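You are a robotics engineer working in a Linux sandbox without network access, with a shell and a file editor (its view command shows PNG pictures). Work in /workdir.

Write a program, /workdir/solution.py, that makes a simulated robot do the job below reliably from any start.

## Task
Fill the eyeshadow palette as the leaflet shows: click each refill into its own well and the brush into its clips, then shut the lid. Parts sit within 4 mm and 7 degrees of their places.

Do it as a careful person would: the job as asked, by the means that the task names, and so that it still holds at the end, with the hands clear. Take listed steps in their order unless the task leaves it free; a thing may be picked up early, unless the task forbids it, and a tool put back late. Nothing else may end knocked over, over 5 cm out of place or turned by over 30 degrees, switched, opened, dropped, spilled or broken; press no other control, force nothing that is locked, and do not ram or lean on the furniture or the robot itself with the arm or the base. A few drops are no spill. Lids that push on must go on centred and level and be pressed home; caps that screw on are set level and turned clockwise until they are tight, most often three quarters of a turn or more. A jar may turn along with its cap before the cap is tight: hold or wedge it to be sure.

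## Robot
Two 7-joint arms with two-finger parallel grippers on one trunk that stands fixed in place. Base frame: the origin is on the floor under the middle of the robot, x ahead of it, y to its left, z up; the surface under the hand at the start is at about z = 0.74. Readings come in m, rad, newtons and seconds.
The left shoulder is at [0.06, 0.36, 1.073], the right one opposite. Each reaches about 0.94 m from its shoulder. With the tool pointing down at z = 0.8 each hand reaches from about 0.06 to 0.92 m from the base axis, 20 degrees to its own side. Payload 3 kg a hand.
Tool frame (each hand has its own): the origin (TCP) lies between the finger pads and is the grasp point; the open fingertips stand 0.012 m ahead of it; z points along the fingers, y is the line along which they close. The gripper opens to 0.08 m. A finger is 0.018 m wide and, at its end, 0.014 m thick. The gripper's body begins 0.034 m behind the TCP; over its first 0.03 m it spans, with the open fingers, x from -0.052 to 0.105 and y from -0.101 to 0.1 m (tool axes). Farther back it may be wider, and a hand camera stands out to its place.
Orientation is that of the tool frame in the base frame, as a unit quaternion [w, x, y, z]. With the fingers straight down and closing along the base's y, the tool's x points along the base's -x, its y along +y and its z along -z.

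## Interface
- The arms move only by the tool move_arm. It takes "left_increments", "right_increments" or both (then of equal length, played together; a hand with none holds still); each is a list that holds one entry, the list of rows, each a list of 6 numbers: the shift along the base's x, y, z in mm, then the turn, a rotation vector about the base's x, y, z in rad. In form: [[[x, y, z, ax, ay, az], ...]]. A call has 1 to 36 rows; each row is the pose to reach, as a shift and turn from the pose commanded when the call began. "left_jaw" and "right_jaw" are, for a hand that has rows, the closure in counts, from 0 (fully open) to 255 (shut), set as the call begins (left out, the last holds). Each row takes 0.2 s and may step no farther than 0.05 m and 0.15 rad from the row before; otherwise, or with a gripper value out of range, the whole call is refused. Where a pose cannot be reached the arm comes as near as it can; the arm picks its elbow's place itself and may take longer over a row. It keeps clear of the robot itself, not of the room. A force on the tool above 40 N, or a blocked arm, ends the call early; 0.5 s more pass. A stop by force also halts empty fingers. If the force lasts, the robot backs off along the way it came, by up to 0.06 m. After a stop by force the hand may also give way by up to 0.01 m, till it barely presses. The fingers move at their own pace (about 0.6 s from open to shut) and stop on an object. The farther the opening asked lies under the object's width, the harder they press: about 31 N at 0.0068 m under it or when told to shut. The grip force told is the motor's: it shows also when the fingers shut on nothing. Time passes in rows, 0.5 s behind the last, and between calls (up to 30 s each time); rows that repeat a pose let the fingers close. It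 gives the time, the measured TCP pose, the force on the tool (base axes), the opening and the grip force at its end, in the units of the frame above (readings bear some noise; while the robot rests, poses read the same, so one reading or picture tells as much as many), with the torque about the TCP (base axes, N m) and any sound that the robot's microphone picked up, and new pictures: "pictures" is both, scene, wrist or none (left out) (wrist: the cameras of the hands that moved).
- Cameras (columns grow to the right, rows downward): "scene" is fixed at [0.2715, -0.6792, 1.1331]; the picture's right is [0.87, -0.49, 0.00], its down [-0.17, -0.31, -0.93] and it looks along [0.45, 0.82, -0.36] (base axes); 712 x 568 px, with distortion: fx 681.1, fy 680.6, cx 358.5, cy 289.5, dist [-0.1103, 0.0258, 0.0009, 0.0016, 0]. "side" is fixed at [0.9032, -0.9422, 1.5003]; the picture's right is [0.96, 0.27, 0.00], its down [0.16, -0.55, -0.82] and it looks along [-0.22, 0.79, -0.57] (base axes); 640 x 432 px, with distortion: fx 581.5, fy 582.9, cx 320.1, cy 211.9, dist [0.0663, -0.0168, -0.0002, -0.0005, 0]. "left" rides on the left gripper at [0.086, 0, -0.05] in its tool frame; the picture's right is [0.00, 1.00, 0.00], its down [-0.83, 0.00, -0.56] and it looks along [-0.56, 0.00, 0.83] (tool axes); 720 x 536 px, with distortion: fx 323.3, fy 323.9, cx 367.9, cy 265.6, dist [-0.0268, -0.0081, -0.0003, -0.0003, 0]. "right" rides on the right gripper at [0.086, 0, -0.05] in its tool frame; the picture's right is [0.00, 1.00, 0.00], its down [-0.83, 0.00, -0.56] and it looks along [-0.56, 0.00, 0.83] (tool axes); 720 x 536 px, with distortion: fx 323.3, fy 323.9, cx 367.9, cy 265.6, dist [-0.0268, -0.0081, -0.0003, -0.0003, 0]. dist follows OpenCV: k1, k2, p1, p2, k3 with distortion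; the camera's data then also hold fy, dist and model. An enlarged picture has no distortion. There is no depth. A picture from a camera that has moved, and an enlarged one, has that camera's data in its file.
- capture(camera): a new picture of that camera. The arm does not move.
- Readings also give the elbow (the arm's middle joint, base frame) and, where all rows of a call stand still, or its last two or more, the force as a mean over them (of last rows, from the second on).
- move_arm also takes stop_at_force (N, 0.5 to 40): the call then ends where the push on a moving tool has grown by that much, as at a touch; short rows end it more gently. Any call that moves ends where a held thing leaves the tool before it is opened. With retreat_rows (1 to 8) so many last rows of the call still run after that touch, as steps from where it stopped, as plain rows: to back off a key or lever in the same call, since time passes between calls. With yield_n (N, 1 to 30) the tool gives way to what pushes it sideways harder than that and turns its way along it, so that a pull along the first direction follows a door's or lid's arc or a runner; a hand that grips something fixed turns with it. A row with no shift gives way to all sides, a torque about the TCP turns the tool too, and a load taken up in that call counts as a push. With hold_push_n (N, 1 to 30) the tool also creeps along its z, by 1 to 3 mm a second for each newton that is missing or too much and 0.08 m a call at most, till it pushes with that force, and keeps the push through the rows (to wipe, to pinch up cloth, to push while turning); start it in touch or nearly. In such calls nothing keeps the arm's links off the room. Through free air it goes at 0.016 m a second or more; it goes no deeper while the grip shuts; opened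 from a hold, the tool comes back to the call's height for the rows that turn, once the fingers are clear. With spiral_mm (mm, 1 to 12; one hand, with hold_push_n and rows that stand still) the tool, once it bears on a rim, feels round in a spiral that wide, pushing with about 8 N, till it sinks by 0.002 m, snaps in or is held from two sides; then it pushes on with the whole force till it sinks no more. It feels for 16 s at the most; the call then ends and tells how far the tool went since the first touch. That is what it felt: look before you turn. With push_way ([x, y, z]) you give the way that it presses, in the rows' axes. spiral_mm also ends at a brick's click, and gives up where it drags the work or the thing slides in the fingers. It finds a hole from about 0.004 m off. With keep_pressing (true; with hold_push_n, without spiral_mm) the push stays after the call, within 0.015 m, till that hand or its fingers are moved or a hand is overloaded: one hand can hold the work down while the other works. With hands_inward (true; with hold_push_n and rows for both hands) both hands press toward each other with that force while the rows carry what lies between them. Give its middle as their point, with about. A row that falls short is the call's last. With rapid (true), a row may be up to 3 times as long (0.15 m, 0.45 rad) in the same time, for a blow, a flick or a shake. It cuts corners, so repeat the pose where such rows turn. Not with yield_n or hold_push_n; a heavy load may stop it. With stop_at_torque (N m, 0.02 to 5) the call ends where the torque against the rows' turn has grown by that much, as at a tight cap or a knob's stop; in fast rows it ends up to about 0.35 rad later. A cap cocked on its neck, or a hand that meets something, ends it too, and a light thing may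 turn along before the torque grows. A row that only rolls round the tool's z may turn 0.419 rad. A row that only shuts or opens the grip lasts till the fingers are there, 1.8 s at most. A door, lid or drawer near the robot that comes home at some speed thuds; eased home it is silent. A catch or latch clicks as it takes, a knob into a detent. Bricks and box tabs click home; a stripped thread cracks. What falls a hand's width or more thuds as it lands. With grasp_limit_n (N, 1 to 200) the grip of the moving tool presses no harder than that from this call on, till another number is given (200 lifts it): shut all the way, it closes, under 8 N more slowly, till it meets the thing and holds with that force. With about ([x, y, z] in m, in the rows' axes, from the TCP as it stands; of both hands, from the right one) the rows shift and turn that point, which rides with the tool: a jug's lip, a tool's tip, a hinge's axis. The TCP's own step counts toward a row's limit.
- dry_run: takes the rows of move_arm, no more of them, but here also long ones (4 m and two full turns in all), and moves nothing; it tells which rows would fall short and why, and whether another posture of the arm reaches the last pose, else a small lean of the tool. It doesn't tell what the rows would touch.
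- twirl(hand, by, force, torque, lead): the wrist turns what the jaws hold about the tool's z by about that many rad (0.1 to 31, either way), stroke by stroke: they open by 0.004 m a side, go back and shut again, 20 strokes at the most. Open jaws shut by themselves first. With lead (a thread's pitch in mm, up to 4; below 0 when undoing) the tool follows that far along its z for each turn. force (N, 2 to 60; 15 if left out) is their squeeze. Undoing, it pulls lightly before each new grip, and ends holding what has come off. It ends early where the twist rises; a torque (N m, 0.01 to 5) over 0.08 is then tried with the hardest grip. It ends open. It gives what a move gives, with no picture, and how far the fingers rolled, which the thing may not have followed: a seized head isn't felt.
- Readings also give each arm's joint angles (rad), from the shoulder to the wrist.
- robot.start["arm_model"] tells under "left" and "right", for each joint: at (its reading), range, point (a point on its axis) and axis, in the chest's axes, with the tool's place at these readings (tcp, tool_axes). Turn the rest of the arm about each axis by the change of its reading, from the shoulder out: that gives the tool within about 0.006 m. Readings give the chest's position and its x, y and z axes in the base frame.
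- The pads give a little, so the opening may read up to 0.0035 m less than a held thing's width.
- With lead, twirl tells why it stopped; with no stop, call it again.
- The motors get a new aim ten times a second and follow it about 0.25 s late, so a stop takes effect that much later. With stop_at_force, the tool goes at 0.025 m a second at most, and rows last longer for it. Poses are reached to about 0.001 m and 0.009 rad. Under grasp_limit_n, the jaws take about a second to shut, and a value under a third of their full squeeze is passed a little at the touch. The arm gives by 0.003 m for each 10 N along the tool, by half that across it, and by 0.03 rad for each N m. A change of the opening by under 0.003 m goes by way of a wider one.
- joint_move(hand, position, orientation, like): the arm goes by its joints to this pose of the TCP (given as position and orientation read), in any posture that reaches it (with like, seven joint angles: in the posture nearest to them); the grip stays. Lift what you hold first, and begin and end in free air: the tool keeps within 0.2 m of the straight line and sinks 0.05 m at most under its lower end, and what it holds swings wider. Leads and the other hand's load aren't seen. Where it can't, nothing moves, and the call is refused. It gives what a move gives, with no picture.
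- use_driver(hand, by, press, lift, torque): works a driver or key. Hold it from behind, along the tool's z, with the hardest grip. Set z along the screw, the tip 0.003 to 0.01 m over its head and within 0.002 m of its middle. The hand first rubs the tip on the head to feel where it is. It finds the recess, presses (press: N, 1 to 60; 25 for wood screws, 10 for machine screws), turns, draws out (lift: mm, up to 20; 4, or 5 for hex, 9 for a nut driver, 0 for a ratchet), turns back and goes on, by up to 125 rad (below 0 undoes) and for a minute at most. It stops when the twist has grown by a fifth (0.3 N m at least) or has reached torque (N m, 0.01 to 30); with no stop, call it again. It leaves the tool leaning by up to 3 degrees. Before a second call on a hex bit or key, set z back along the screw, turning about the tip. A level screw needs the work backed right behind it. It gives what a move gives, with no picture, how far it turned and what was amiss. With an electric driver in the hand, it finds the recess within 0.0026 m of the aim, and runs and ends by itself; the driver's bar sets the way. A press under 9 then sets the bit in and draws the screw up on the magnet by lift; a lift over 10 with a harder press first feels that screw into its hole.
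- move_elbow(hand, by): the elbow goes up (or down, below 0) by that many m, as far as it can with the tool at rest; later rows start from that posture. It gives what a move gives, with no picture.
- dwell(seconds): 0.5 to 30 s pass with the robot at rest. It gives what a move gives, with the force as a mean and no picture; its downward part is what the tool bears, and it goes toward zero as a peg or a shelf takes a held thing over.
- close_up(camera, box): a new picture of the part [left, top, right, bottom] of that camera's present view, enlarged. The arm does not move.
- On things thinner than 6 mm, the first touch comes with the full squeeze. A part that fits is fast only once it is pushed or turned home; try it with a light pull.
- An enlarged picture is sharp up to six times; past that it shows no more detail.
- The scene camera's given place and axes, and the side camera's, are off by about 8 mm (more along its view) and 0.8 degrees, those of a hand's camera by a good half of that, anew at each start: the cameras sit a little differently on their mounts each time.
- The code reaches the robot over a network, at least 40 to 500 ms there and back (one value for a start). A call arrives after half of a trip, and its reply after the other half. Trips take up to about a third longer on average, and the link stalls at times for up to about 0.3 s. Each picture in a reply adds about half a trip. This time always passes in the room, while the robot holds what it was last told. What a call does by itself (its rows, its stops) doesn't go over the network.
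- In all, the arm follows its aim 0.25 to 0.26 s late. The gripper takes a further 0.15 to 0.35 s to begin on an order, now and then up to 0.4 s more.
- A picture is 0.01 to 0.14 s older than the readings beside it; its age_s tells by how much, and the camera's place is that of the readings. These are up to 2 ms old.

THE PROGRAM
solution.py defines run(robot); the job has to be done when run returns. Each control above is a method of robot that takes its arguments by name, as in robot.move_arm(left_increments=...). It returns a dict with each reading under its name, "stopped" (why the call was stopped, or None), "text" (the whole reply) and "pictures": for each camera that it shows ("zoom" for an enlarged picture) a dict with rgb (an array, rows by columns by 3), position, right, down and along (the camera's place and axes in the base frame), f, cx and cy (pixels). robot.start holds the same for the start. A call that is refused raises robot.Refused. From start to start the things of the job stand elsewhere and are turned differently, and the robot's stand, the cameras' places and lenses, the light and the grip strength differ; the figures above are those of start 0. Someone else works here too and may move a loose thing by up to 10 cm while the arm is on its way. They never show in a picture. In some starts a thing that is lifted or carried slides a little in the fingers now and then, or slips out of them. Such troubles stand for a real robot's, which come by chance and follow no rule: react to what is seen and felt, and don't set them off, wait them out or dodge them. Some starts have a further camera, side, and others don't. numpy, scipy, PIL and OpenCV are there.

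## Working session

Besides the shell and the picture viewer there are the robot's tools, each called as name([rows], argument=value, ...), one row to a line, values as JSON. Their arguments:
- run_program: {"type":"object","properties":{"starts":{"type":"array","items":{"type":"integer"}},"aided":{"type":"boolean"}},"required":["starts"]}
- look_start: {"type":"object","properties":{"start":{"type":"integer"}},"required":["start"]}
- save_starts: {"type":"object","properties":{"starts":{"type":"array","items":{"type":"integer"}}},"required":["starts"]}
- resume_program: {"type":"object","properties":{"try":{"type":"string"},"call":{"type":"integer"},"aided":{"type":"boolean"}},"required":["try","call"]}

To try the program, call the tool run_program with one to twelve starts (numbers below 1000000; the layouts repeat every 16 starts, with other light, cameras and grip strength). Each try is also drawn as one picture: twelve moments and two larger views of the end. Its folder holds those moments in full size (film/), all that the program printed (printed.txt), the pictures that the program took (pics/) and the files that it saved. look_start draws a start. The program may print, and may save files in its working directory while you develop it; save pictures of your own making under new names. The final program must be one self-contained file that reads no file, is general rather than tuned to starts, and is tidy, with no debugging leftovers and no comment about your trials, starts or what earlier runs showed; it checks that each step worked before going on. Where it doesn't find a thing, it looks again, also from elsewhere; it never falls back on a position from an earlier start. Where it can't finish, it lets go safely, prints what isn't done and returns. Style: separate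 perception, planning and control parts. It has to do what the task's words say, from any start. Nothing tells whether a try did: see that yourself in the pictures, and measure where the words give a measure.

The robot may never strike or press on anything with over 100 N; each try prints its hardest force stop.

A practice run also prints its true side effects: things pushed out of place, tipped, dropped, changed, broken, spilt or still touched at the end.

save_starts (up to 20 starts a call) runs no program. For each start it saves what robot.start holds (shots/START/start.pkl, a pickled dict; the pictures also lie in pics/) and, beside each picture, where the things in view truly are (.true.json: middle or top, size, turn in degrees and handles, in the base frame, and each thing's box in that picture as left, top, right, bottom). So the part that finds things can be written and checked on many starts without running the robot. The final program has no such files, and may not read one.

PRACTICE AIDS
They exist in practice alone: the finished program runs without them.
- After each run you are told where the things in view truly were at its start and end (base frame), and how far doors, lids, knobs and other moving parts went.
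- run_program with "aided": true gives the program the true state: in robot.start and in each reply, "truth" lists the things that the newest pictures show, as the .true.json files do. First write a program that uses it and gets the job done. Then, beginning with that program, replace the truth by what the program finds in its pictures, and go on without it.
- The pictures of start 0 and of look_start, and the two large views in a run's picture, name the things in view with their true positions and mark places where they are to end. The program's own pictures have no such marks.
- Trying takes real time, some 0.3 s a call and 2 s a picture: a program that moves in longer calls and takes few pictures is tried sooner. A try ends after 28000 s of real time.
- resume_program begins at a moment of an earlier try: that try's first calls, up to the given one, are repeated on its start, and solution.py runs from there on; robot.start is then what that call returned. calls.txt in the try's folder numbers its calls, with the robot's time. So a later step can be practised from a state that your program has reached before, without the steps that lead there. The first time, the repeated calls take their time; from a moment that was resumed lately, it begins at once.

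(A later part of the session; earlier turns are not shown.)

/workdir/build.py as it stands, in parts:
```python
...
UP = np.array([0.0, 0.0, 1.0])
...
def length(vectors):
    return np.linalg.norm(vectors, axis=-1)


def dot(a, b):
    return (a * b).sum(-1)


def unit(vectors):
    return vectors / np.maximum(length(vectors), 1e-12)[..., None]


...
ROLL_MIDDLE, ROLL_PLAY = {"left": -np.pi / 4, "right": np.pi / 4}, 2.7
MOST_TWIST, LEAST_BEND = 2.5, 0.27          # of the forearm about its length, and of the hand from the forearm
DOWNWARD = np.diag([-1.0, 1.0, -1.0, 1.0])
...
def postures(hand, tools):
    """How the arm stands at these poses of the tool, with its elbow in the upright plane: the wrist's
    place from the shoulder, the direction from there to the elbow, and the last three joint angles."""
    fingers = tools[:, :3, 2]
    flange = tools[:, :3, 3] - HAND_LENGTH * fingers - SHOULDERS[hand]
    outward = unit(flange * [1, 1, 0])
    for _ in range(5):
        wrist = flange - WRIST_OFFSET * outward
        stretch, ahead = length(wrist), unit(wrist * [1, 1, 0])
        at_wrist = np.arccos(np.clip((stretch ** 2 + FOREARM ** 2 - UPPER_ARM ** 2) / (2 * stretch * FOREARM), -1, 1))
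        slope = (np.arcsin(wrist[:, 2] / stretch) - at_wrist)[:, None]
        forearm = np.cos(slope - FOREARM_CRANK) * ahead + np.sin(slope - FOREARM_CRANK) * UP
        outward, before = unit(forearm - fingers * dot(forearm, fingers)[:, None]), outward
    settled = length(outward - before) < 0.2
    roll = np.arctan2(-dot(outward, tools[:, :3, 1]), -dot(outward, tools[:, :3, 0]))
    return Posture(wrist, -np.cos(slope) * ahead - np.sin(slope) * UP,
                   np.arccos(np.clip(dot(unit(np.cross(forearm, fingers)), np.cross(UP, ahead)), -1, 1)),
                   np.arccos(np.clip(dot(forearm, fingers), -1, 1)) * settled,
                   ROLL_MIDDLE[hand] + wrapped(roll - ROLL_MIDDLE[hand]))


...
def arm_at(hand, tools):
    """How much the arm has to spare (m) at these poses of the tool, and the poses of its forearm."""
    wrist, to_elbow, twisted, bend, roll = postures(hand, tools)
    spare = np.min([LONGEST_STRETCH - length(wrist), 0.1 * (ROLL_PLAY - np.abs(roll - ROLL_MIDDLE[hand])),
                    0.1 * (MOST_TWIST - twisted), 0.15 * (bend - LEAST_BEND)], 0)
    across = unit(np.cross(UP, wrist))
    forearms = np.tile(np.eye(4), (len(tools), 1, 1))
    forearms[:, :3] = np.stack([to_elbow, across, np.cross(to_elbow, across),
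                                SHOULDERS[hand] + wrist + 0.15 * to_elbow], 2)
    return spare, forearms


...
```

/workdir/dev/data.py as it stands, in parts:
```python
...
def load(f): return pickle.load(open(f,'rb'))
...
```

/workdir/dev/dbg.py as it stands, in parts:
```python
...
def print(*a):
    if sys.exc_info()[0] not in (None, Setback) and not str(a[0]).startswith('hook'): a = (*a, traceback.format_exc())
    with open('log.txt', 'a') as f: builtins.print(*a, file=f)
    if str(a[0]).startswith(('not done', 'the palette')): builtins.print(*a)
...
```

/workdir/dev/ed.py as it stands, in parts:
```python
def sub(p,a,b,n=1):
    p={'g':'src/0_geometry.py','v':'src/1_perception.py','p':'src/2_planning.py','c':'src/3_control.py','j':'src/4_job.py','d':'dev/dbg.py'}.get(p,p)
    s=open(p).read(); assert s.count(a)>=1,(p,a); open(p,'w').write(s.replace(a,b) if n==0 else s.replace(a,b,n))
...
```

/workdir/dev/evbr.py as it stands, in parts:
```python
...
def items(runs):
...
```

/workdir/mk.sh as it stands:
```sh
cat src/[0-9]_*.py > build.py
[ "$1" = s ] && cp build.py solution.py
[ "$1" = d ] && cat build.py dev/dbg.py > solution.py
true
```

```bash
cd /workdir && cat /tmp/t9.py; echo ------; cat /tmp/t10.py; echo -----; cat /tmp/t11.py; echo ----; cat /tmp/k.py; echo ----; cat dev/dbg.py; echo -----; cat dev/m_stress.py; cat dev/ed.py
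```

```text
import sys; sys.path.insert(0,'/workdir/dev')
from data import *
import time
def desc(o):
    g=S.inverse(o.grip); return f"{o.hand[0]}(p{np.degrees(np.arctan2(-g[0,2],-g[2,2])):.0f} c{o.cost:.1f})"
def sim(w,n):
    o=f' {n[:3]}:'
    for k in range(5):
        w.lid_angles=[S.LID_OPEN]
        t0=time.time(); means,tr=S.choose_means(w,n,'left',[],[])
        if tr is None: o+='NONE'; break
        if means=='raise the lid': o+='LID '; w.lid_angles=[S.LID_RAISED]
        if means=='shove':
            sh=tr
            o+=f'SHOVE({sh.hand[0]} c{sh.cost:.1f} {sh.way[:2]} lean{np.degrees(sh.stance[3:5]).round()} top{sh.from_above} {time.time()-t0:.0f}s)'; w.loose[n]=S.shift(*sh.way)@w.loose[n]; continue
        p=tr.pick; o+=desc(p)
        end=S.rest_options(w,n,p.hand,[p.grip],tr.attitudes,p.stance)[0] if tr.attitudes else S.seat_options(w,n,p.hand,[p.grip])[0]
        path=S.plan_path(end.hand,S.backed(p.stance),S.backed(end.stance),.032,w.obstacles(n),S.Box(p.grip,S.part_box(n).half))
        o+='!nopath' if path is None else (f'h{max(p[2] for p in path):.2f}' if max(p[2] for p in path)>.83 else '')
        if not tr.attitudes: break
        w.loose[n]=S.tools_at(end.stance)[0]@p.grip; o+=f'>z{w.loose[n][2,2]:.1f} '
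    w.loose[n]=w.seat(n); h,st=S.plan_press(w,n,S.PARKED,'left')
    if h is None: o+='NOPRESS'
    elif S.length(st[3:5])>.1: o+=f'P{np.degrees(S.length(st[3:5])):.0f}'
    w.loose.pop(n); w.seated.append(n); return o
if __name__=='__main__':
  for s in (map(int,sys.argv[1:]) if sys.argv[1:] else sorted(DIRS)):
    w=world_for(s); w.wall=.6; t0=time.time()
    print(s,''.join(sim(w,n) for n in S.PARTS),round(time.time()-t0),flush=True)
------
import sys; sys.path.insert(0,'/workdir/dev')
from data import *
for s in sorted(DIRS):
    w=world_for(s); w.wall=.58; o=f'{s} '
    for h in S.HANDS:
        st=S.plan_calibration(w,h); e=S.unit(S.eyes_at(np.array(st))-S.origin(w.case)); ok=sum(S.plan_path(h,a,b,.08,w.obstacles()) is not None for a,b in zip([S.PARKED[h]]+st,st+[S.PARKED[h]]))
        o+=f'{h[0]}{len(st)}/{ok} sv{np.linalg.svd(e-e.mean(0))[1][:2].round(2)} '
    sw=S.plan_swings(w); pu=S.plan_pushes(w,S.LID_OPEN); pr=S.plan_pushes(w,S.LID_RAISED); w.seated=list(S.PARTS); w.loose={}
    f=lambda x,op,ww:' '.join(f"{k.hand[0]}{k.cost:.2f}{'' if S.plan_path(k.hand,S.PARKED[k.hand],k.entry,op,ww.obstacles()) is not None else '!'}" for k in x[:3])
    print(o,'swing',f(sw,.016,w),'| push',f(pu,0,w),'| raised',f(pr,0,w.with_lid(S.LID_RAISED)))
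-----
import sys; sys.path.insert(0,'/workdir/dev')
from data import *
import importlib.util
sp=importlib.util.spec_from_file_location('old','/tmp/old/build.py'); O=importlib.util.module_from_spec(sp); sp.loader.exec_module(O)
for s in (25,24,21,17):
    w=world_for(s); w.wall=.58
    for k in O.plan_swings(w)[:5]:
        st=np.r_[[k.entry],k.stances]; T=S.tools_at(st); p=S.postures(k.hand,T); room,sp=S.slack(k.hand,st,.016,w.obstacles(S.LID))
        print(s,k.hand,round(k.cost,2),st[1].round(2),'stretch',S.length(p.wrist).max().round(3),'tw',p.twist[[0,1,8,-1]].round(1),'bend',p.bend[[0,1,8,-1]].round(2),p.bend.min().round(2),'roll',p.roll[[0,1,8,-1]].round(1),'room',room[sp>=0].min(initial=1).round(4))
----
import sys; sys.path.insert(0,'/workdir/dev')
from data import *
rows=[]
for f in sorted(glob.glob('runs/02[01]_*/v*.pkl')):
    d=load(f); h=d['hand']; T,_=tool_of(d); q=np.array(d['reading'][h+'_joint angles']); p=S.postures(h,T[None])
    rows.append((np.sin(q[1])*np.sin(q[2]),abs(q[4]),p.twist[0],q[5],p.bend[0],q[6]*(1 if h=='left' else -1),p.roll[0],S.arm_at(h,T[None])[0][0],h=='left',d['reading'][h+'_elbow'][1]))
r=np.array(rows); np.save('/tmp/k.npy',r); print(len(r))
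for lo,hi in((0,.03),(.03,.1),(.1,.2),(.2,.3),(.3,1)):
    m=(abs(r[:,0])>=lo)&(abs(r[:,0])<hi); print(lo,m.sum(),[np.percentile(abs(r[m,i]-r[m,i+1]),[50,99]).round(3) for i in(1,3,5)],(r[m,7]<0).sum())
print(r[(abs(r[:,0])>.3)|(r[:,7]<0)].round(2)[:40])
----


# ---- development hooks
import pickle, traceback
np.set_printoptions(precision=2, suppress=True, linewidth=170)
DBG = dict(n=0, job=None, truth={})
import builtins
import sys
def print(*a):
    if sys.exc_info()[0] not in (None, Setback) and not str(a[0]).startswith('hook'): a = (*a, traceback.format_exc())
    with open('log.txt', 'a') as f: builtins.print(*a, file=f)
    if str(a[0]).startswith(('not done', 'the palette')): builtins.print(*a)
def _wrap(cls, name, after=None, before=None):
    orig = getattr(cls, name)
    def f(self, *a, **k):
        try: before and before(self, *a, **k)
        except Exception as e: print('hook', name, repr(e))
        r = orig(self, *a, **k)
        try: after and after(self, r, *a, **k)
        except Exception as e: print('hook', name, repr(e))
        return r
    setattr(cls, name, f)
def _call(link, reply, control, **k):
    DBG['n'] += 1
    for t in reply.get('truth') or []: DBG['truth'][t['name'].replace(' eyeshadow refill', '').replace('eyeshadow ', '')] = t
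    extra = [l for l in reply['text'].split('\n') if l.startswith('heard') or control != 'move_elbow' and ('short' in l or 'note' in l)]
    if reply.get('stopped') and 'as much as was asked' not in reply['stopped'] or extra: print('   call', DBG['n'], control, str(reply.get('stopped'))[:100].replace('the force on the tool changed by as much as was asked','F'), [e[:100] for e in extra])
    for h in HANDS:
        q = link.readings[h + '_joint angles']
        if (h + '_increments' in k or k.get('hand') == h) and (abs(np.sin(q[1]) * np.sin(q[2])) > .4 or q[5] < .1 or link.readings[h + '_elbow'][1] > .46): print('   twist', DBG['n'], control[5:], h, np.array(q), np.array(link.readings[h + '_position']), np.array(link.readings[h + '_elbow']))
    for cam, pic in (reply.get('pictures') or {}).items():
        j = DBG['job']; w = j.world
        info = {k2: v for k2, v in pic.items() if k2 != 'rgb'}; info['png'] = cv2.imencode('.png', pic['rgb'])[1]
        pickle.dump(dict(pic=info, hand=k['camera'], reading={a: b for a, b in link.readings.items() if a not in ('pictures', 'arm_model')}, truth=dict(DBG['truth']),
                         cams={h: (a.camera.mount, a.camera.white) for h, a in j.arms.items()}, held=j.held,
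                         world=dict(table=w.table, wall=w.wall, case=w.case, leaflet=w.leaflet, boards=[tuple(b) for b in w.boards], loose=dict(w.loose), seated=list(w.seated))),
                    open(f"v{DBG['n']:03d}.pkl", 'wb'))
_wrap(Link, 'call', _call)
def _init(self, r, *a): DBG['job'] = self
_wrap(Job, '__init__', _init)
def _p(T): return 'None' if T is None else f"{(origin(T)*1000).round(1)} tilt {np.degrees(angle_between(T[:3,2],UP)):.1f} yaw {np.degrees(yaw_of(T)):.0f}"
_wrap(Job, 'examine', lambda s, r, n, spots, *a, **k: print(' examine', DBG['n'], n, len(spots), _p(s.world.loose.get(n)), DBG['truth'].get(n, {}).get('centre', '')))
_wrap(Job, 'calibrate_cameras', lambda s, r: print(' calib', _p(s.world.case), round(s.world.wall, 2), [(a.camera.mount[:3, 3] * 1000).round(1) for a in s.arms.values()]))
def _g(grip): g = inverse(grip); return f"grip{(grip[:3,3]*1000).round(1)} p{np.degrees(np.arcsin(-g[0,2] if abs(g[0,0])>abs(g[1,0]) else -g[1,2])):.1f}"
_wrap(Job, 'pick', lambda s, r, n, o: print('  held w', s.arm.opening, _p(s.world.loose[n])), lambda s, n, o: print(' pick', DBG['n'], n, o.hand, _g(o.grip), o.stance, round(o.cost, 2)))
def _aim(s, o, n, near):
    miss = inverse(tools_at(o.stance)[0] @ o.grip) @ s.arm.tool @ o.grip
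    print('  aim', DBG['n'], _g(o.grip), 'miss', (miss[:3, 3] * 1000).round(2), np.degrees(rotation_vector(miss[:3, :3])).round(1), 'drop', round(((tools_at(o.stance)[0] @ o.grip)[2, 3] - s.world.seat(n)[2, 3]) * 1000, 1))
_wrap(Job, 'aim_at_seat', _aim)
_wrap(Job, 'click_home', None, lambda s, n: print('  before press', (offset_from_seat(s.world, n)[0] * 1000).round(2), round(offset_from_seat(s.world, n)[1] * 57.3, 1)))
_wrap(Arm, 'press', lambda s, r, *a: print('  press', r, s.stance[2].round(4), s.link.readings[s.hand + '_force']))
_wrap(Job, 'lay_down', None, lambda s, o: print(' lay', DBG['n'], len(o)))
_wrap(Job, 'shove', lambda s, r, n, p: print('  shoved to', DBG['n'], _p(s.world.loose[n])), lambda s, n, p: print(' shove', DBG['n'], n, _p(s.world.loose[n]), *p))
_wrap(Arm, 'drag', lambda s, r, c: print('  dragged', c * 1000, s.stance * 1000, s.link.readings[s.hand + '_force'], s.link.readings['text'][:120].replace('\n', ' ')))
_wrap(Job, 'check_case', lambda s, r, n: print(' case', DBG['n'], _p(s.world.case), DBG['truth'].get('palette case', {}).get('centre')))
_wrap(Arm, 'unwind', lambda s, r: abs(s.joints[2]) > .15 and print('   untwisted', s.hand, np.array(s.joints)), lambda s: s.stalls and print('   UNWIND', s.hand, np.array(s.joints)))
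_wrap(Job, 'begin_stroke', lambda s, r, *a: print(' stroke', DBG['n'], r.hand, round(r.cost, 2), r.stances[0], r.stances[-1]))
_wrap(Job, 'sweep', lambda s, r, *a: print('  swept', DBG['n'], s.arm.stance * 1000, s.link.readings[s.busy + '_force'], s.arm.opening, s.link.readings[s.busy + '_gripper_force']))
_wrap(Job, 'descend', lambda s, r, st: r or print('   met', (s.arm.stance - st) * 1000, s.link.readings[s.busy + '_force'], s.link.readings[s.busy + '_torque']))
_run = run
def run(robot):
    try: _run(robot)
    except Exception: print('CRASH', traceback.format_exc()); builtins.print('crashed')
-----

# ---- stress: flip refills on purpose, and spoil the belief about the case
_fill = Job.fill
ST = dict(done=set(), rng=None)
def _flip(job, name, steps):
    w = job.world
    for k in range(steps):
        job.locate(name, 1)
        if k == 0: grips, att = corner_grips(name), [(turn(y=s * np.pi / 2), 0) for s in (-1, 1)]
        else: grips, att = [(g @ turn(x=np.pi), c) for g, c in corner_grips(name)], [(turn(x=np.pi), 0)]
        best = np.inf, None
        for hand in HANDS:
            picks = cheapest_first(rated_picks(w, name, hand, grips, []))
            if picks:
                for p, q in zip(picks, rest_options(w, name, hand, [p.grip for p in picks], att, picks[0].stance)):
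                    if p.cost + q.cost < best[0]: best = p.cost + q.cost, p
        if best[1] is None: print('STRESS cannot flip', name, k); return
        job.pick(name, best[1]); job.lay_down(att)
    print('STRESS flipped', name, steps); w.loose[name] = shift(0.01, 0.01) @ level(*origin(w.loose[name])[:2], w.table + .01, 0); job.picks[name].clear()
def fill(job, name, attempt):
    if ST['rng'] is None:
        r = ST['rng'] = np.random.default_rng(int(abs(job.link.robot.start['left_position'][0]) * 1e4)); ST['names'] = list(r.permutation(list(WELLS))); ST['case'] = PARTS[r.integers(0, 7)]
    if name not in ST['done']:
        ST['done'].add(name)
        if name in ST['names'][:2]: _flip(job, name, 1 + ST['names'].index(name))
        if name == ST['case']:
            r = ST['rng']; a = r.uniform(0, 7); d = r.uniform(.02, .09)
            job.world.case = shift(d * np.cos(a), d * np.sin(a)) @ job.world.case @ turn(z=r.uniform(-.3, .3)); print('STRESS case', name, d, a)
    _fill(job, name, attempt)
Job.fill = fill
def sub(p,a,b,n=1):
    p={'g':'src/0_geometry.py','v':'src/1_perception.py','p':'src/2_planning.py','c':'src/3_control.py','j':'src/4_job.py','d':'dev/dbg.py'}.get(p,p)
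    s=open(p).read(); assert s.count(a)>=1,(p,a); open(p,'w').write(s.replace(a,b) if n==0 else s.replace(a,b,n))
def between(p,a,b,new):
    p={'g':'src/0_geometry.py','v':'src/1_perception.py','p':'src/2_planning.py','c':'src/3_control.py','j':'src/4_job.py','d':'dev/dbg.py'}.get(p,p)
    s=open(p).read(); i=s.index(a); k=s.index(b,i+1) if b else len(s); open(p,'w').write(s[:i]+new+s[k:])
```

```bash
cd /workdir && cat dev/data.py; python3 -c "
import pickle,glob,numpy as np
d=pickle.load(open(sorted(glob.glob('shots/*/start.pkl'))[0],'rb'))
for h in ('left','right'):
    m=d['arm_model'][h]
    for k,v in m.items(): print(h,k,v)
"; grep -n "def arm_at" -A28 /tmp/old/build.py; grep -n "def stances_of" -A14 /tmp/old/build.py; grep -n "^UPPER\|^ROLL\|^SHOUL\|^LONG\|^WRIST\|^YAW" /tmp/old/build.py; OMP_NUM_THREADS=1 python3 /tmp/t11.py
```

```text
import pickle,glob,numpy as np,sys,os
sys.path.insert(0,'/workdir')
np.set_printoptions(precision=3,suppress=True,linewidth=170)
DIRS={int(d.split('start')[1]):d for d in glob.glob('/workdir/runs/00[89]_start*')}
def load(f): return pickle.load(open(f,'rb'))
def files(s,pat): return sorted(glob.glob(f'{DIRS[s]}/v*{pat}*.pkl'))
def truth(s): return load(DIRS[s]+'/truth.pkl')
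import build as S, cv2
def tool_of(d):
    r=d['reading'];h=d['hand'];q=r[h+'_orientation']
    return S.frame(r[h+'_position'],S.Rotation.from_quat([*q[1:],q[0]]).as_matrix()),r[h+'_grip_width']
def view(f,cams):
    d=load(f) if isinstance(f,str) else f; T,w=tool_of(d)
    v=S.View(d['pic'],cams[d['hand']],S.placed(T,S.grown(S.finger_boxes(w)+S.HAND_BOXES[:1],.004))); v.d=d; return v
def tcase(t): c=t['palette case']; return S.level(*c['centre'][:2],.754,np.radians(c['yaw']+90))
def diff(A,B): return np.r_[(A[:3,3]-B[:3,3])*1000,np.degrees(S.wrapped(S.yaw_of(A)-S.yaw_of(B)))]
def cams_for(s):
    f=f'/tmp/cams{s}.pkl'
    cams={h:S.Camera() for h in('left','right')}
    if os.path.exists(f):
        m,case=load(f)
        for h in cams: cams[h].mount,cams[h].white=m[h]
        return cams,case
    vs=[view(g,cams) for g in files(s,'cal')]; case={}
    for h in cams:
        case[h],ag=S.calibrate([v for v in vs if v.d['hand']==h],tcase(truth(s)))
        if ag<.95: print('calib',s,h,ag)
    pickle.dump(({h:(c.mount,c.white) for h,c in cams.items()},case),open(f,'wb')); return cams,case
def draw(v,pts_list,crop=None,scale=1,gain=1.6):
    im=np.clip(v.d['pic']['rgb'][...,::-1]*gain,0,255).astype(np.uint8)
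    if v.d['pic'].get('dist') is not None: im=cv2.undistort(im,v.lens,np.array(v.d['pic']['dist']))
    o=np.zeros(2)
    if crop is not None:
        c=v.project(crop[0]); r=int(crop[1]*v.pixels_per_metre(crop[0])); o=np.round(c)-r
        im=cv2.getRectSubPix(im,(2*r+1,2*r+1),tuple(np.round(c))); scale=crop[2]/(2*r+1)
    im=cv2.resize(im,None,fx=scale,fy=scale,interpolation=cv2.INTER_CUBIC)
    for pts,col in pts_list:
        for q in ((v.project(pts) if pts.shape[-1]==3 else pts)-o+.5)*scale-.5: cv2.circle(im,tuple(int(a*16) for a in q),20,col,-1,cv2.LINE_AA,4)
    return im
def tile(ims,cols,out='/tmp/m.png'):
    h=max(i.shape[0] for i in ims);w=max(i.shape[1] for i in ims); M=np.zeros(((len(ims)+cols-1)//cols*h,cols*w,3),np.uint8)
    for k,i in enumerate(ims): M[k//cols*h:k//cols*h+i.shape[0],k%cols*w:k%cols*w+i.shape[1]]=i
    cv2.imwrite(out,M)
NAMES={n:('eyeshadow brush' if n=='brush' else n) for n in S.PARTS}
def world_for(s):
    "world from perception of the recorded views (brush from truth)"
    f=f'/tmp/world{s}.pkl'; w=S.World(); t=truth(s)
    L,B=load(f'/tmp/static{s}.pkl'); w.leaflet=L; w.boards=[S.Box(*b) for b in B]; w.case=tcase(t)
    if os.path.exists(f): w.loose=load(f); return w
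    cams,case=cams_for(s)
    for n in S.WELLS:
        v=view(files(s,'zoom_'+n)[0],cams); c=np.array(v.d['truth'][n]['centre']); p=S.fit_refill(v,n,S.shift(*c)); p[:3,3]=c; w.loose[n]=p
    b=t['eyeshadow brush']; lo,hi=b['foot_top_z']; w.loose['brush']=S.level(*b['centre'],np.radians(b['yaw']))@S.shift(z=.0005 if hi<.753 else 0)
    if s in(28,29):
        for sl in(-4.5,4.5,-5.5,5.5):
            p=w.loose['brush']@S.turn(y=np.radians(sl)); ends=S.apply(p,[[-.056,0,0],[.056,0,0]]); top=ends[ends[:,2].argmax()]
            if min(S.length(S.origin(x.pose)-top) for x in w.boards)<min(S.length(S.origin(x.pose)-S.origin(p)) for x in w.boards): w.loose['brush']=p; break
    pickle.dump(w.loose,open(f,'wb')); return w
def topdown(w,centre,half=.2,px=390,extra=(),label=''):
    im=np.full((px,px,3),255,np.uint8); k=px/2/half
    P=lambda p:np.c_[px/2-(p[:,1]-centre[1])*k,px/2-(p[:,0]-centre[0])*k].astype(np.int32)
    col={'purple':(160,50,110),'pink':(160,110,240),'cream':(150,200,200),'teal':(140,140,0),'brown':(30,50,100),'orange':(0,120,240),'brush':(0,0,0)}
    def bx(b,c,th=1): cv2.drawContours(im,[cv2.convexHull(P(S.apply(b.pose,S.CORNERS*b.half)))],0,c,th)
    for b in w.things(): bx(b,(90,90,90))
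    for n,p in w.loose.items(): bx(S.Box(p,S.part_box(n).half),col[n],-1)
    for b in extra: bx(b,(0,0,255))
    cv2.putText(im,label,(3,14),0,.45,(0,0,200),1); return im
def dview(f):
    "view dumped by dbg.py -> (view, world, dict)"
    d=load(f); d['pic']['rgb']=cv2.imdecode(d['pic']['png'],1); cams={}
    for h,(m,w) in d['cams'].items(): cams[h]=S.Camera(); cams[h].mount=m; cams[h].white=w
    T,wd=tool_of(d); v=S.View(d['pic'],cams[d['hand']],S.placed(T,S.grown(S.finger_boxes(wd)+S.HAND_BOXES[:1],.005 if d['pic'].get('dist') is not None else .001))); v.d=d; v.tool=T
    w=S.World(); w.__dict__.update(d['world']); w.boards=[S.Box(*b) for b in w.boards]
    return v,w,d
def show(run,ns,cols=3,scale=.7,gain=1.4):
    ims=[]
    for n in ns:
        v,w,d=dview(f'/workdir/runs/{run}/v{n:03d}.pkl'); im=draw(v,[],None,scale,gain); cv2.putText(im,str(n),(3,16),0,.55,(0,255,255),1); ims.append(im)
    tile(ims,cols)
if __name__=='__main__': show(sys.argv[1],list(map(int,sys.argv[2:])),3 if len(sys.argv)<9 else 4,.7 if len(sys.argv)<9 else .55)
left at [0.31206, 0.06423, 0.0747, 2.14361, -0.00593, 0.93393, 0.3906]
left range [[-2.86234, 2.86234], [-1.72788, 1.72788], [-2.86234, 2.86234], [0.10472, 3.03687], [-2.86234, 2.86234], [-0.57596, 3.12414], [-3.64774, 2.07694]]
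left point [[0.06, 0.36, 0.0], [0.06, 0.36, 0.0], [0.0793, 0.3538, 0.3153], [0.1556, 0.3227, 0.3101], [0.4866, 0.1871, 0.148], [0.4866, 0.1871, 0.148], [0.568, 0.1536, 0.041]]
left axis [[0.0, 0.0, -1.0], [0.307, 0.9517, 0.0], [-0.0611, 0.0197, -0.9979], [0.3771, 0.9262, -0.0048], [-0.7435, 0.3058, 0.5948], [0.3804, 0.9248, 0.0], [0.0, 0.0, 1.0]]
left slides [False, False, False, False, False, False, False]
left tcp [0.568, 0.1536, -0.059]
left tool_axes [[-1.0, -0.0004, 0.0], [-0.0004, 1.0, 0.0], [0.0, 0.0, -1.0]]
right at [0.04503, -0.17052, 0.08081, 2.40053, 0.01728, 0.91089, 0.11362]
right range [[-2.86234, 2.86234], [-1.72788, 1.72788], [-2.86234, 2.86234], [0.10472, 3.03687], [-2.86234, 2.86234], [-0.57596, 3.12414], [-3.64774, 2.07694]]
right point [[0.06, -0.36, 0.0], [0.06, -0.36, 0.0], [0.0064, -0.3624, 0.3114], [0.0871, -0.3521, 0.3254], [0.4386, -0.3104, 0.1552], [0.4386, -0.3104, 0.1552], [0.526, -0.3004, 0.0482]]
right axis [[0.0, 0.0, 1.0], [-0.045, 0.999, 0.0], [-0.1695, -0.0076, 0.9855], [-0.1243, 0.9922, -0.0137], [0.785, 0.0899, -0.613], [-0.1137, 0.9935, 0.0], [0.0001, 0.0, -1.0]]
right slides [False, False, False, False, False, False, False]
right tcp [0.5261, -0.3004, -0.0518]
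right tool_axes [[-1.0, -0.0004, -0.0001], [-0.0004, 1.0, 0.0], [0.0001, 0.0, -1.0]]
940:def arm_at(hand, tools):
941-    """How much the arm has to spare (m) at these poses of the tool, and the poses of its forearm."""
942-    fingers = tools[:, :3, 2]
943-    flange = tools[:, :3, 3] - 0.207 * fingers - SHOULDERS[hand]
944-    outward = unit(flange - fingers * (flange * fingers).sum(1, keepdims=True))
945-    wrist = flange - 0.088 * outward
946-    roll = np.arctan2(-(outward * tools[:, :3, 1]).sum(1), -(outward * tools[:, :3, 0]).sum(1))
947-    stretch = length(wrist)
948-    spare = np.minimum(LONGEST_STRETCH - stretch, 0.1 * (WRIST_PLAY - np.abs(wrapped(roll - WRIST_MIDDLE[hand]))))
949-    across = unit(np.cross(UP, wrist))
950-    at_wrist = np.arccos(np.clip((stretch ** 2 + FOREARM ** 2 - UPPER_ARM ** 2) / (2 * stretch * FOREARM), -1, 1))
951-    to_elbow = Rotation.from_rotvec(across * at_wrist[:, None]).apply(-unit(wrist))
952-    forearms = np.tile(np.eye(4), (len(tools), 1, 1))
953-    forearms[:, :3] = np.stack([to_elbow, across, np.cross(to_elbow, across),
954-                                SHOULDERS[hand] + wrist + 0.15 * to_elbow], 2)
955-    return spare, forearms
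956-
957-
958-def gaps(poses, halves, obstacles):
959-    """For boxes at poses[i, j] with halves[j], the gap to the nearest obstacle, up to twice AMPLE."""
960-    result = np.full(poses.shape[:2], 2 * AMPLE)
961-    extents = (np.abs(poses[..., :3, :3]) @ halves[..., None])[..., 0] + 2 * AMPLE
962-    for pose, half in obstacles:
963-        near = (np.abs(poses[..., :3, 3] - pose[:3, 3]) < extents + np.abs(pose[:3, :3]) @ half).all(-1)
964-        if near.any():
965-            found = separation(poses[near], halves[near.nonzero()[1]], pose[None].repeat(near.sum(), 0), half[None])
966-            result[near] = np.minimum(result[near], found)
967-    return result
968-
926:def stances_of(hand, tools):
927-    tools = np.reshape(tools, (-1, 4, 4))
928-    lean = unit(np.cross(UP, -tools[:, :3, 2])) * np.arccos(np.clip(-tools[:, 2, 2:3], -1, 1))
929-    ahead = Rotation.from_rotvec(-lean).apply(-tools[:, :3, 0])
930-    middle = bearing(hand, tools[:, :3, 3]) + WRIST_MIDDLE[hand]
931-    return np.c_[tools[:, :3, 3], lean[:, :2], middle + wrapped(np.arctan2(ahead[:, 1], ahead[:, 0]) - middle)]
932-
933-
934-def backed(stances, distance=BACK_OFF):
935-    """The stances drawn back, half along the fingers and half upward."""
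936-    away = unit(UP - tools_at(stances)[:, :3, 2]) * distance
937-    return np.reshape(np.atleast_2d(stances) + np.c_[away, 0 * away], np.shape(stances))
938-
939-
940-def arm_at(hand, tools):
855:SHOULDERS = {"left": np.array([0.06, 0.36, 1.073]), "right": np.array([0.06, -0.36, 1.073])}
856:WRIST_MIDDLE, WRIST_PLAY = {"left": -np.pi / 4, "right": np.pi / 4}, 2.74
857:UPPER_ARM, FOREARM, LONGEST_STRETCH = 0.3266, 0.3928, 0.708
25 left 0.09 [ 0.76  0.08  0.85 -0.02 -1.05 -0.02] stretch 0.666 tw [2.3 2.3 1.7 0.2] bend [0.46 0.42 0.   0.57] 0.0 roll [-3.7 -3.8  2.   0.5] room 0.014
25 left 0.09 [ 0.76  0.08  0.85 -0.02 -1.05 -3.16] stretch 0.666 tw [2.3 2.3 1.7 0.2] bend [0.46 0.42 0.   0.57] 0.0 roll [-0.6 -0.6 -1.2 -2.6] room 0.014
25 right 0.09 [ 0.76 -0.05  0.85 -0.02 -1.05 -0.02] stretch 0.674 tw [2.2 2.2 1.4 0.2] bend [0.5  0.46 0.   0.62] 0.0 roll [ 3.8  3.8 -1.7 -0.6] room 0.014
25 right 0.09 [ 0.76 -0.05  0.85 -0.02 -1.05  3.12] stretch 0.674 tw [2.2 2.2 1.4 0.2] bend [0.5  0.46 0.   0.62] 0.0 roll [0.6 0.7 1.4 2.6] room 0.0065
25 left 0.21 [ 0.76  0.08  0.85 -0.02 -0.87 -0.02] stretch 0.693 tw [2.1 2.1 0.7 0.1] bend [0.   0.   0.28 0.87] 0.0 roll [-3.9 -3.9  0.9  0.4] room 0.014
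24 left 0.37 [ 0.62  0.14  0.85 -0.14  0.86 -2.98] stretch 0.707 tw [0.3 0.3 0.3 0.1] bend [1.96 1.83 1.31 0.74] 0.74 roll [-2.8 -2.8 -2.8 -2.7] room 0.014
24 left 0.37 [ 0.62  0.14  0.85 -0.14  0.86  0.16] stretch 0.707 tw [0.3 0.3 0.3 0.1] bend [1.96 1.83 1.31 0.74] 0.74 roll [0.4 0.4 0.4 0.5] room 0.014
21 left 0.09 [ 0.7   0.02  0.85  0.15 -1.04  0.14] stretch 0.64 tw [1.9 1.9 1.3 0.4] bend [0.67 0.63 0.4  0.57] 0.39 roll [-3.8 -3.9  1.8  0.9] room 0.014
21 left 0.09 [ 0.7   0.02  0.85  0.15 -1.04 -3.  ] stretch 0.64 tw [1.9 1.9 1.3 0.4] bend [0.67 0.63 0.4  0.57] 0.39 roll [-0.7 -0.7 -1.3 -2.3] room 0.014
21 left 0.09 [ 0.7   0.02  0.85  0.12 -0.86  0.14] stretch 0.663 tw [1.7 1.7 0.9 0.1] bend [0.51 0.49 0.4  0.78] 0.39 roll [2.2 2.2 1.3 0.7] room 0.014
21 left 0.09 [ 0.7   0.02  0.85  0.12 -0.86 -3.  ] stretch 0.663 tw [1.7 1.7 0.9 0.1] bend [0.51 0.49 0.4  0.78] 0.39 roll [-0.9 -1.  -1.8 -2.5] room 0.014
21 right 0.09 [ 0.72 -0.12  0.85  0.15 -1.04  0.14] stretch 0.617 tw [2.7 2.7 2.6 0.2] bend [0.46 0.41 0.   0.41] 0.0 roll [ 3.4  3.5  3.5 -0.3] room 0.014
17 left 0.09 [ 0.7   0.04  0.85  0.   -1.05  0.  ] stretch 0.627 tw [2.2 2.2 1.7 0.3] bend [0.57 0.53 0.   0.48] 0.0 roll [-3.7 -3.7  2.   0.7] room 0.014
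17 left 0.09 [ 0.7   0.04  0.85  0.   -1.05 -3.14] stretch 0.627 tw [2.2 2.2 1.7 0.3] bend [0.57 0.53 0.   0.48] 0.0 roll [-0.6 -0.6 -1.2 -2.5] room 0.014
17 left 0.09 [ 0.7   0.04  0.85  0.   -0.87  0.  ] stretch 0.653 tw [2.  2.  0.9 0.1] bend [0.39 0.36 0.28 0.73] 0.0 roll [2.4 2.3 1.2 0.5] room 0.014
17 left 0.09 [ 0.7   0.04  0.85  0.   -0.87 -3.14] stretch 0.653 tw [2.  2.  0.9 0.1] bend [0.39 0.36 0.28 0.73] 0.0 roll [-0.8 -0.8 -1.9 -2.6] room 0.0105
17 right 0.09 [ 0.7  -0.09  0.85  0.   -1.05  0.  ] stretch 0.607 tw [2.4 2.3 2.  0.3] bend [0.56 0.52 0.   0.42] 0.0 roll [ 3.6  3.6 -2.3 -0.6] room 0.014
```

```bash
cd /workdir && ls runs | tr '\n' ' '; for r in runs/020_start33 runs/020_start37 runs/021_start25 runs/021_start21 runs/019_start41; do echo == $r; grep -n "stroke\|swept" -A1 $r/log.txt 2>/dev/null | cut -c1-170 | head -24; done
```

```text
002_start1 003_start1 004_start1 005_start1 006_start1 007_start1 008_start16 008_start18 008_start19 008_start20 009_start17 009_start21 009_start22 009_start23 009_start24 009_start25 009_start26 009_start27 009_start28 009_start29 009_start30 009_start31 010_start1 011_start21 012_start21 013_start21 014_start17 014_start21 014_start22 015_start21 015_start22 015_start24 015_start25 016_start17 016_start21 016_start25 016_start26 017_start18 017_start19 017_start20 017_start29 017_start30 017_start31 019_start32 019_start35 019_start39 019_start41 019_start42 019_start43 019_start44 019_start47 020_start33 020_start34 020_start35 020_start36 020_start37 020_start38 020_start39 020_start40 020_start45 020_start46 021_start16 021_start17 021_start21 021_start22 021_start25 021_start26 021_start27 021_start28 022_start35 == runs/020_start33
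79: stroke 225 left 0.09 [ 0.7   0.04  0.84 -0.01 -1.05 -0.01] [ 0.76  0.04  0.83 -0.   -0.35 -0.01]
80-   twist 226 left [-2.46 -0.89  2.85  1.5   0.13  0.46  0.41] [0.76 0.04 0.83] [0.31 0.19 1.21]
81:  swept 226 [ 762.5    44.1   829.9    -9.46 -349.65   -8.12] [0.3, 0.3, 0.0] 0.0162 0.1
82-   twist 227 left [-2.46 -0.9   2.85  1.5   0.13  0.46  0.41] [0.76 0.04 0.83] [0.31 0.19 1.21]
--
84:  swept 228 [  701.4     45.6    845.6     -3.3  -1047.22    -2.31] [1.8, 1.5, 2.4] 0.0026 12.1
85-   twist 229 left [-1.82 -1.15  2.29  1.96  0.37 -0.4   0.75] [0.7  0.05 0.84] [0.2  0.08 1.15]
--
87: stroke 234 right 0.0 [ 0.74 -0.02  0.87  0.   -0.   -0.01] [ 0.6  -0.02  0.78  0.   -0.   -0.01]
88-   call 237 move_arm None ['heard: click']
89:  swept 237 [604.8 -24.  785.6   0.    2.   -2. ] [-0.7, -0.6, -0.2] 0.0001 17.2
90-  press True 0.7832 [-0.7, 0.5, 0.9]
== runs/020_start37
84: stroke 236 left 0.09 [ 0.7   0.02  0.85  0.15 -1.04  0.14] [ 0.76  0.03  0.83  0.05 -0.35  0.14]
85-   twist 237 left [-2.4  -0.94  2.79  1.42  0.12  0.54  0.61] [0.76 0.03 0.83] [0.3  0.18 1.2 ]
86:  swept 237 [ 762.6    26.4   830.5    48.46 -345.36  140.3 ] [0.1, 0.5, 1.5] 0.0162 0.1
87-   twist 238 left [-2.4  -0.94  2.79  1.42  0.12  0.54  0.61] [0.76 0.03 0.83] [0.3  0.18 1.2 ]
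--
89:  swept 239 [  700.4     19.5    845.4    150.82 -1045.59   143.6 ] [1.9, 0.5, -0.6] 0.0022 12.7
90-   twist 240 left [-1.65 -1.31  2.11  1.89  0.37 -0.15  1.02] [0.7  0.02 0.85] [0.16 0.05 1.12]
--
92: stroke 244 right 0.0 [ 0.75 -0.04  0.87  0.   -0.    0.14] [ 0.61 -0.06  0.78  0.   -0.    0.14]
93-   call 247 move_arm None ['heard: click']
94:  swept 247 [616.1  -63.   785.7   -0.27   3.99 136.06] [-0.2, -0.8, 0.3] 0.0 19.5
95-  press True 0.7831 [0.2, 0.8, 0.2]
== runs/021_start25
122: stroke 320 left 0.09 [ 0.76  0.08  0.84 -0.02 -1.05 -0.02] [ 0.82  0.08  0.83 -0.01 -0.35 -0.02]
123-   twist 321 left [-2.57 -1.03  2.85  1.25  0.2   0.56  0.29] [0.82 0.08 0.83] [0.33 0.21 1.17]
124:  swept 321 [ 821.5    82.6   829.9    -7.62 -353.9   -20.32] [0.5, 0.2, -0.3] 0.0163 0.1
125-   twist 322 left [-2.57 -1.03  2.84  1.25  0.2   0.57  0.29] [0.82 0.08 0.83] [0.33 0.21 1.17]
--
127:  swept 323 [  760.5     83.5    845.2    -14.42 -1045.4    -11.55] [0.7, 2.0, -0.5] 0.0024 13.5
128-   twist 324 left [-2.11 -1.1   2.48  1.79  0.41 -0.44  0.47] [0.76 0.08 0.84] [0.26 0.12 1.16]
--
130: stroke 329 left 0.29 [ 0.8   0.01  0.87 -0.08 -0.15 -0.02] [ 0.66  0.02  0.78 -0.08 -0.15 -0.02]
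131-   call 332 move_arm None ['heard: click']
132:  swept 332 [ 661.4    16.5   788.8   -81.52 -155.49  -18.07] [0.1, -0.5, 0.2] 0.0001 25.0
133-  press True 0.7852 [-0.3, -0.4, 1.0]
== runs/021_start21
86: stroke 240 left 0.09 [ 0.7   0.02  0.85  0.15 -1.04  0.14] [ 0.76  0.03  0.83  0.05 -0.35  0.14]
87-   twist 241 left [-0.27  1.39  1.23  1.34 -1.67  1.16  1.27] [0.76 0.03 0.83] [0.38 0.37 1.1 ]
88:  swept 241 [ 762.2    27.6   830.     55.58 -355.02  142.47] [0.2, -0.2, -0.2] 0.0166 0.1
89-   twist 242 left [-0.27  1.39  1.23  1.34 -1.66  1.16  1.27] [0.76 0.03 0.83] [0.38 0.37 1.1 ]
--
91:  swept 243 [  702.9     18.4    845.2    149.39 -1039.36   145.74] [-1.1, -0.9, -2.3] 0.0024 11.7
92-   twist 244 left [-0.3   1.14  1.05  1.83 -2.39  1.21  2.04] [0.7  0.02 0.85] [0.37 0.38 1.17]
== runs/019_start41
92: stroke 221 left 0.09 [ 0.76  0.08  0.85 -0.02 -1.05 -0.02] [ 0.82  0.08  0.83 -0.01 -0.35 -0.02]
93-   twist 222 left [-0.25  1.35  1.08  1.17 -1.45  0.99  0.92] [0.82 0.08 0.83] [0.38 0.36 1.1 ]
94:  swept 222 [ 821.     82.4   830.6    -4.16 -351.99  -12.19] [-0.2, 0.0, -0.2] 0.016 0.1
95-   twist 223 left [-0.25  1.35  1.08  1.17 -1.45  0.99  0.92] [0.82 0.08 0.83] [0.38 0.36 1.1 ]
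--
97:  swept 224 [  761.2     83.5    845.3    -16.94 -1056.01   -16.2 ] [0.9, -0.2, -1.5] 0.0024 11.6
98-   twist 225 left [-0.38  1.08  0.93  1.73 -2.49  0.84  2.  ] [0.76 0.08 0.85] [0.37 0.41 1.18]
--
101: stroke 231 left 0.28 [ 0.8   0.01  0.87 -0.08 -0.15 -3.16] [ 0.66  0.02  0.78 -0.08 -0.15 -3.16]
102-   call 234 move_arm None ['heard: click']
103:  swept 234 [  660.5     16.5    789.6    -81.68  -155.4  -3161.67] [0.3, -0.2, -0.7] 0.0 24.0
104-  press True 0.7851 [0.6, 0.4, 1.2]
```

```bash
cd /workdir && python3 - <<'E'
import sys; sys.path.insert(0,'/workdir/dev')
from ed import *
sub('p','''        outward, before = unit(forearm - fingers * dot(forearm, fingers)[:, None]), outward
    settled = length(outward - before) < 0.2
''','''        outward = forearm + 0.18 * outward
        outward = unit(outward - fingers * dot(outward, fingers)[:, None])
''')
sub('p','''np.arccos(np.clip(dot(unit(np.cross(forearm, fingers)), np.cross(UP, ahead)), -1, 1)),
                   np.arccos(np.clip(dot(forearm, fingers), -1, 1)) * settled,''','''np.arccos(np.clip(dot(np.cross(outward, fingers), np.cross(UP, ahead)), -1, 1)),
                   np.arctan2(dot(forearm, outward), dot(forearm, fingers)),''')
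sub('p','MOST_TWIST, LEAST_BEND = 2.5, 0.27 ','MOST_TWIST, LEAST_BEND = 2.5, 0.08 ')
sub('p','0.15 * (bend - LEAST_BEND)','0.12 * (bend - LEAST_BEND)')
E
sh mk.sh; export OMP_NUM_THREADS=1; python3 /tmp/t11.py; python3 /tmp/k.py | head -8; python3 /tmp/t10.py
```

```text
25 left 0.09 [ 0.76  0.08  0.85 -0.02 -1.05 -0.02] stretch 0.666 tw [2.3 2.3 1.3 0.2] bend [0.46 0.42 0.2  0.57] 0.2 roll [-3.7 -3.8  1.5  0.5] room 0.014
25 left 0.09 [ 0.76  0.08  0.85 -0.02 -1.05 -3.16] stretch 0.666 tw [2.3 2.3 1.3 0.2] bend [0.46 0.42 0.2  0.57] 0.2 roll [-0.6 -0.6 -1.7 -2.6] room 0.014
25 right 0.09 [ 0.76 -0.05  0.85 -0.02 -1.05 -0.02] stretch 0.674 tw [2.2 2.1 1.2 0.2] bend [0.5  0.46 0.26 0.62] 0.26 roll [ 3.8  3.9 -1.5 -0.6] room 0.014
25 right 0.09 [ 0.76 -0.05  0.85 -0.02 -1.05  3.12] stretch 0.674 tw [2.2 2.1 1.2 0.2] bend [0.5  0.46 0.26 0.62] 0.26 roll [0.6 0.7 1.6 2.6] room 0.0065
25 left 0.21 [ 0.76  0.08  0.85 -0.02 -0.87 -0.02] stretch 0.693 tw [2.  1.9 0.6 0.1] bend [0.29 0.26 0.28 0.87] 0.2 roll [2.2 2.1 0.9 0.4] room 0.014
24 left 0.37 [ 0.62  0.14  0.85 -0.14  0.86 -2.98] stretch 0.707 tw [0.3 0.3 0.3 0.1] bend [1.96 1.83 1.31 0.74] 0.74 roll [-2.8 -2.8 -2.8 -2.7] room 0.014
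24 left 0.37 [ 0.62  0.14  0.85 -0.14  0.86  0.16] stretch 0.707 tw [0.3 0.3 0.3 0.1] bend [1.96 1.83 1.31 0.74] 0.74 roll [0.4 0.4 0.4 0.5] room 0.014
21 left 0.09 [ 0.7   0.02  0.85  0.15 -1.04  0.14] stretch 0.64 tw [1.9 1.9 1.3 0.4] bend [0.67 0.63 0.4  0.57] 0.39 roll [-3.8 -3.9  1.8  0.9] room 0.014
21 left 0.09 [ 0.7   0.02  0.85  0.15 -1.04 -3.  ] stretch 0.64 tw [1.9 1.9 1.3 0.4] bend [0.67 0.63 0.4  0.57] 0.39 roll [-0.7 -0.7 -1.4 -2.3] room 0.014
21 left 0.09 [ 0.7   0.02  0.85  0.12 -0.86  0.14] stretch 0.663 tw [1.7 1.7 0.9 0.1] bend [0.51 0.49 0.4  0.78] 0.39 roll [2.2 2.1 1.3 0.7] room 0.014
21 left 0.09 [ 0.7   0.02  0.85  0.12 -0.86 -3.  ] stretch 0.663 tw [1.7 1.7 0.9 0.1] bend [0.51 0.49 0.4  0.78] 0.39 roll [-0.9 -1.  -1.8 -2.5] room 0.014
21 right 0.09 [ 0.72 -0.12  0.85  0.15 -1.04  0.14] stretch 0.617 tw [2.7 2.7 1.6 0.2] bend [0.46 0.41 0.07 0.41] 0.07 roll [ 3.4  3.5 -1.7 -0.3] room 0.014
17 left 0.09 [ 0.7   0.04  0.85  0.   -1.05  0.  ] stretch 0.627 tw [2.2 2.2 1.4 0.3] bend [0.57 0.53 0.26 0.48] 0.25 roll [-3.7 -3.7  1.7  0.7] room 0.014
17 left 0.09 [ 0.7   0.04  0.85  0.   -1.05 -3.14] stretch 0.627 tw [2.2 2.2 1.4 0.3] bend [0.57 0.53 0.26 0.48] 0.25 roll [-0.6 -0.6 -1.4 -2.5] room 0.014
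17 left 0.09 [ 0.7   0.04  0.85  0.   -0.87  0.  ] stretch 0.653 tw [2.  1.9 0.9 0.1] bend [0.39 0.36 0.28 0.73] 0.25 roll [2.3 2.2 1.2 0.5] room 0.014
17 left 0.09 [ 0.7   0.04  0.85  0.   -0.87 -3.14] stretch 0.653 tw [2.  1.9 0.9 0.1] bend [0.39 0.36 0.28 0.73] 0.25 roll [-0.8 -0.9 -1.9 -2.6] room 0.0105
17 right 0.09 [ 0.7  -0.09  0.85  0.   -1.05  0.  ] stretch 0.607 tw [2.4 2.3 1.6 0.3] bend [0.56 0.52 0.21 0.42] 0.2 roll [ 3.6  3.6 -1.8 -0.6] room 0.014
1365
0 355 [array([0.016, 0.573]), array([0.001, 0.025]), array([0.011, 0.677])] 16
0.03 387 [array([0.079, 0.313]), array([0.004, 0.05 ]), array([0.05 , 0.286])] 10
0.1 320 [array([0.181, 0.394]), array([0.013, 0.076]), array([0.121, 0.297])] 1
0.2 195 [array([0.325, 0.795]), array([0.033, 0.149]), array([0.198, 0.576])] 2
0.3 108 [array([0.487, 1.448]), array([0.07 , 0.686]), array([0.298, 0.782])] 0
[[ 0.04  0.32  0.06  0.06  0.05 -0.26 -0.06 -0.    0.   -0.27]
 [-0.15  0.09  1.61 -0.19  0.04  0.34  1.62 -0.01  1.    0.26]
16 l6/7 sv[0.99 0.64] r6/7 sv[1.09 0.91]  swing l0.09 l0.09 l0.09 | push l0.00 l0.00 r0.00 | raised l0.00 l0.00 r0.00
17 l6/7 sv[1.   0.66] r6/7 sv[0.99 0.64]  swing r0.09 l0.14 l0.14 | push  | raised r0.00 r0.00 r0.10
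18 l6/7 sv[1.02 0.92] r6/7 sv[1.   0.66]  swing l0.09 l0.09 l0.09 | push l0.00 l0.00 l0.15 | raised l0.00 l0.00 l0.10
19 l6/7 sv[1.02 0.92] r6/7 sv[1.11 0.57]  swing r0.09 r0.09 l0.23 | push l0.00 l0.00 l0.15 | raised l0.00 l0.00 l0.10
20 l6/7 sv[1.   0.66] r6/7 sv[1.11 0.57]  swing l0.09 l0.09 l0.09 | push l0.00 r0.03 l0.15 | raised l0.00 r0.03 l0.10
21 l6/7 sv[1.11 0.57] r6/7 sv[1.12 0.75]  swing l0.09 l0.09 r0.18 | push  | raised r0.00 r0.00 r0.10
22 l6/7 sv[1.02 0.92] r6/7 sv[1.06 0.62]  swing l0.09 l0.09 l0.09 | push l0.00 l0.00 r0.00 | raised l0.00 l0.00 r0.00
23 l6/7 sv[1.02 0.92] r6/7 sv[1.11 0.57]  swing l0.09 l0.09 r0.09 | push l0.00 l0.15 l0.15 | raised l0.00 r0.01 l0.10
24 l6/7 sv[0.99 0.64] r5/6 sv[0.76 0.54]  swing l0.38 l0.38 | push l0.00 l0.00 l0.15 | raised l0.00 l0.00 l0.10
25 l6/7 sv[1.11 0.57] r6/7 sv[1.11 0.57]  swing r0.13 l0.22 r0.39 | push  | raised l0.29 l0.29 l0.32
26 l6/7 sv[0.99 0.64] r6/7 sv[1.12 0.75]  swing l0.09 r0.09 r0.12 | push  | raised l0.00 l0.00 r0.00
27 l6/7 sv[1.02 0.92] r6/7 sv[1.02 0.92]  swing l0.09 l0.09 l0.09 | push l0.00 r0.00 l0.15 | raised l0.00 r0.00 l0.10
28 l6/7 sv[1.09 0.92] r5/6 sv[0.87 0.38]  swing l0.09 l0.09 l0.09 | push l0.00 l0.15 l0.15 | raised l0.00 l0.10 l0.10
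29 l6/7 sv[1.11 0.57] r6/7 sv[1.   0.66]  swing l0.09 l0.09 r0.09 | push r0.00 r0.15 r0.15 | raised r0.00 r0.10 r0.10
30 l6/7 sv[1.02 0.92] r6/7 sv[0.99 0.64]  swing l0.09 l0.09 l0.09 | push l0.00 r0.00 l0.15 | raised l0.00 r0.00 l0.10
31 l6/7 sv[1.   0.66] r6/7 sv[1.23 0.48]  swing r0.09 r0.09 r0.09 | push l0.00 l0.15 l0.15 | raised l0.00 l0.10 l0.10
```

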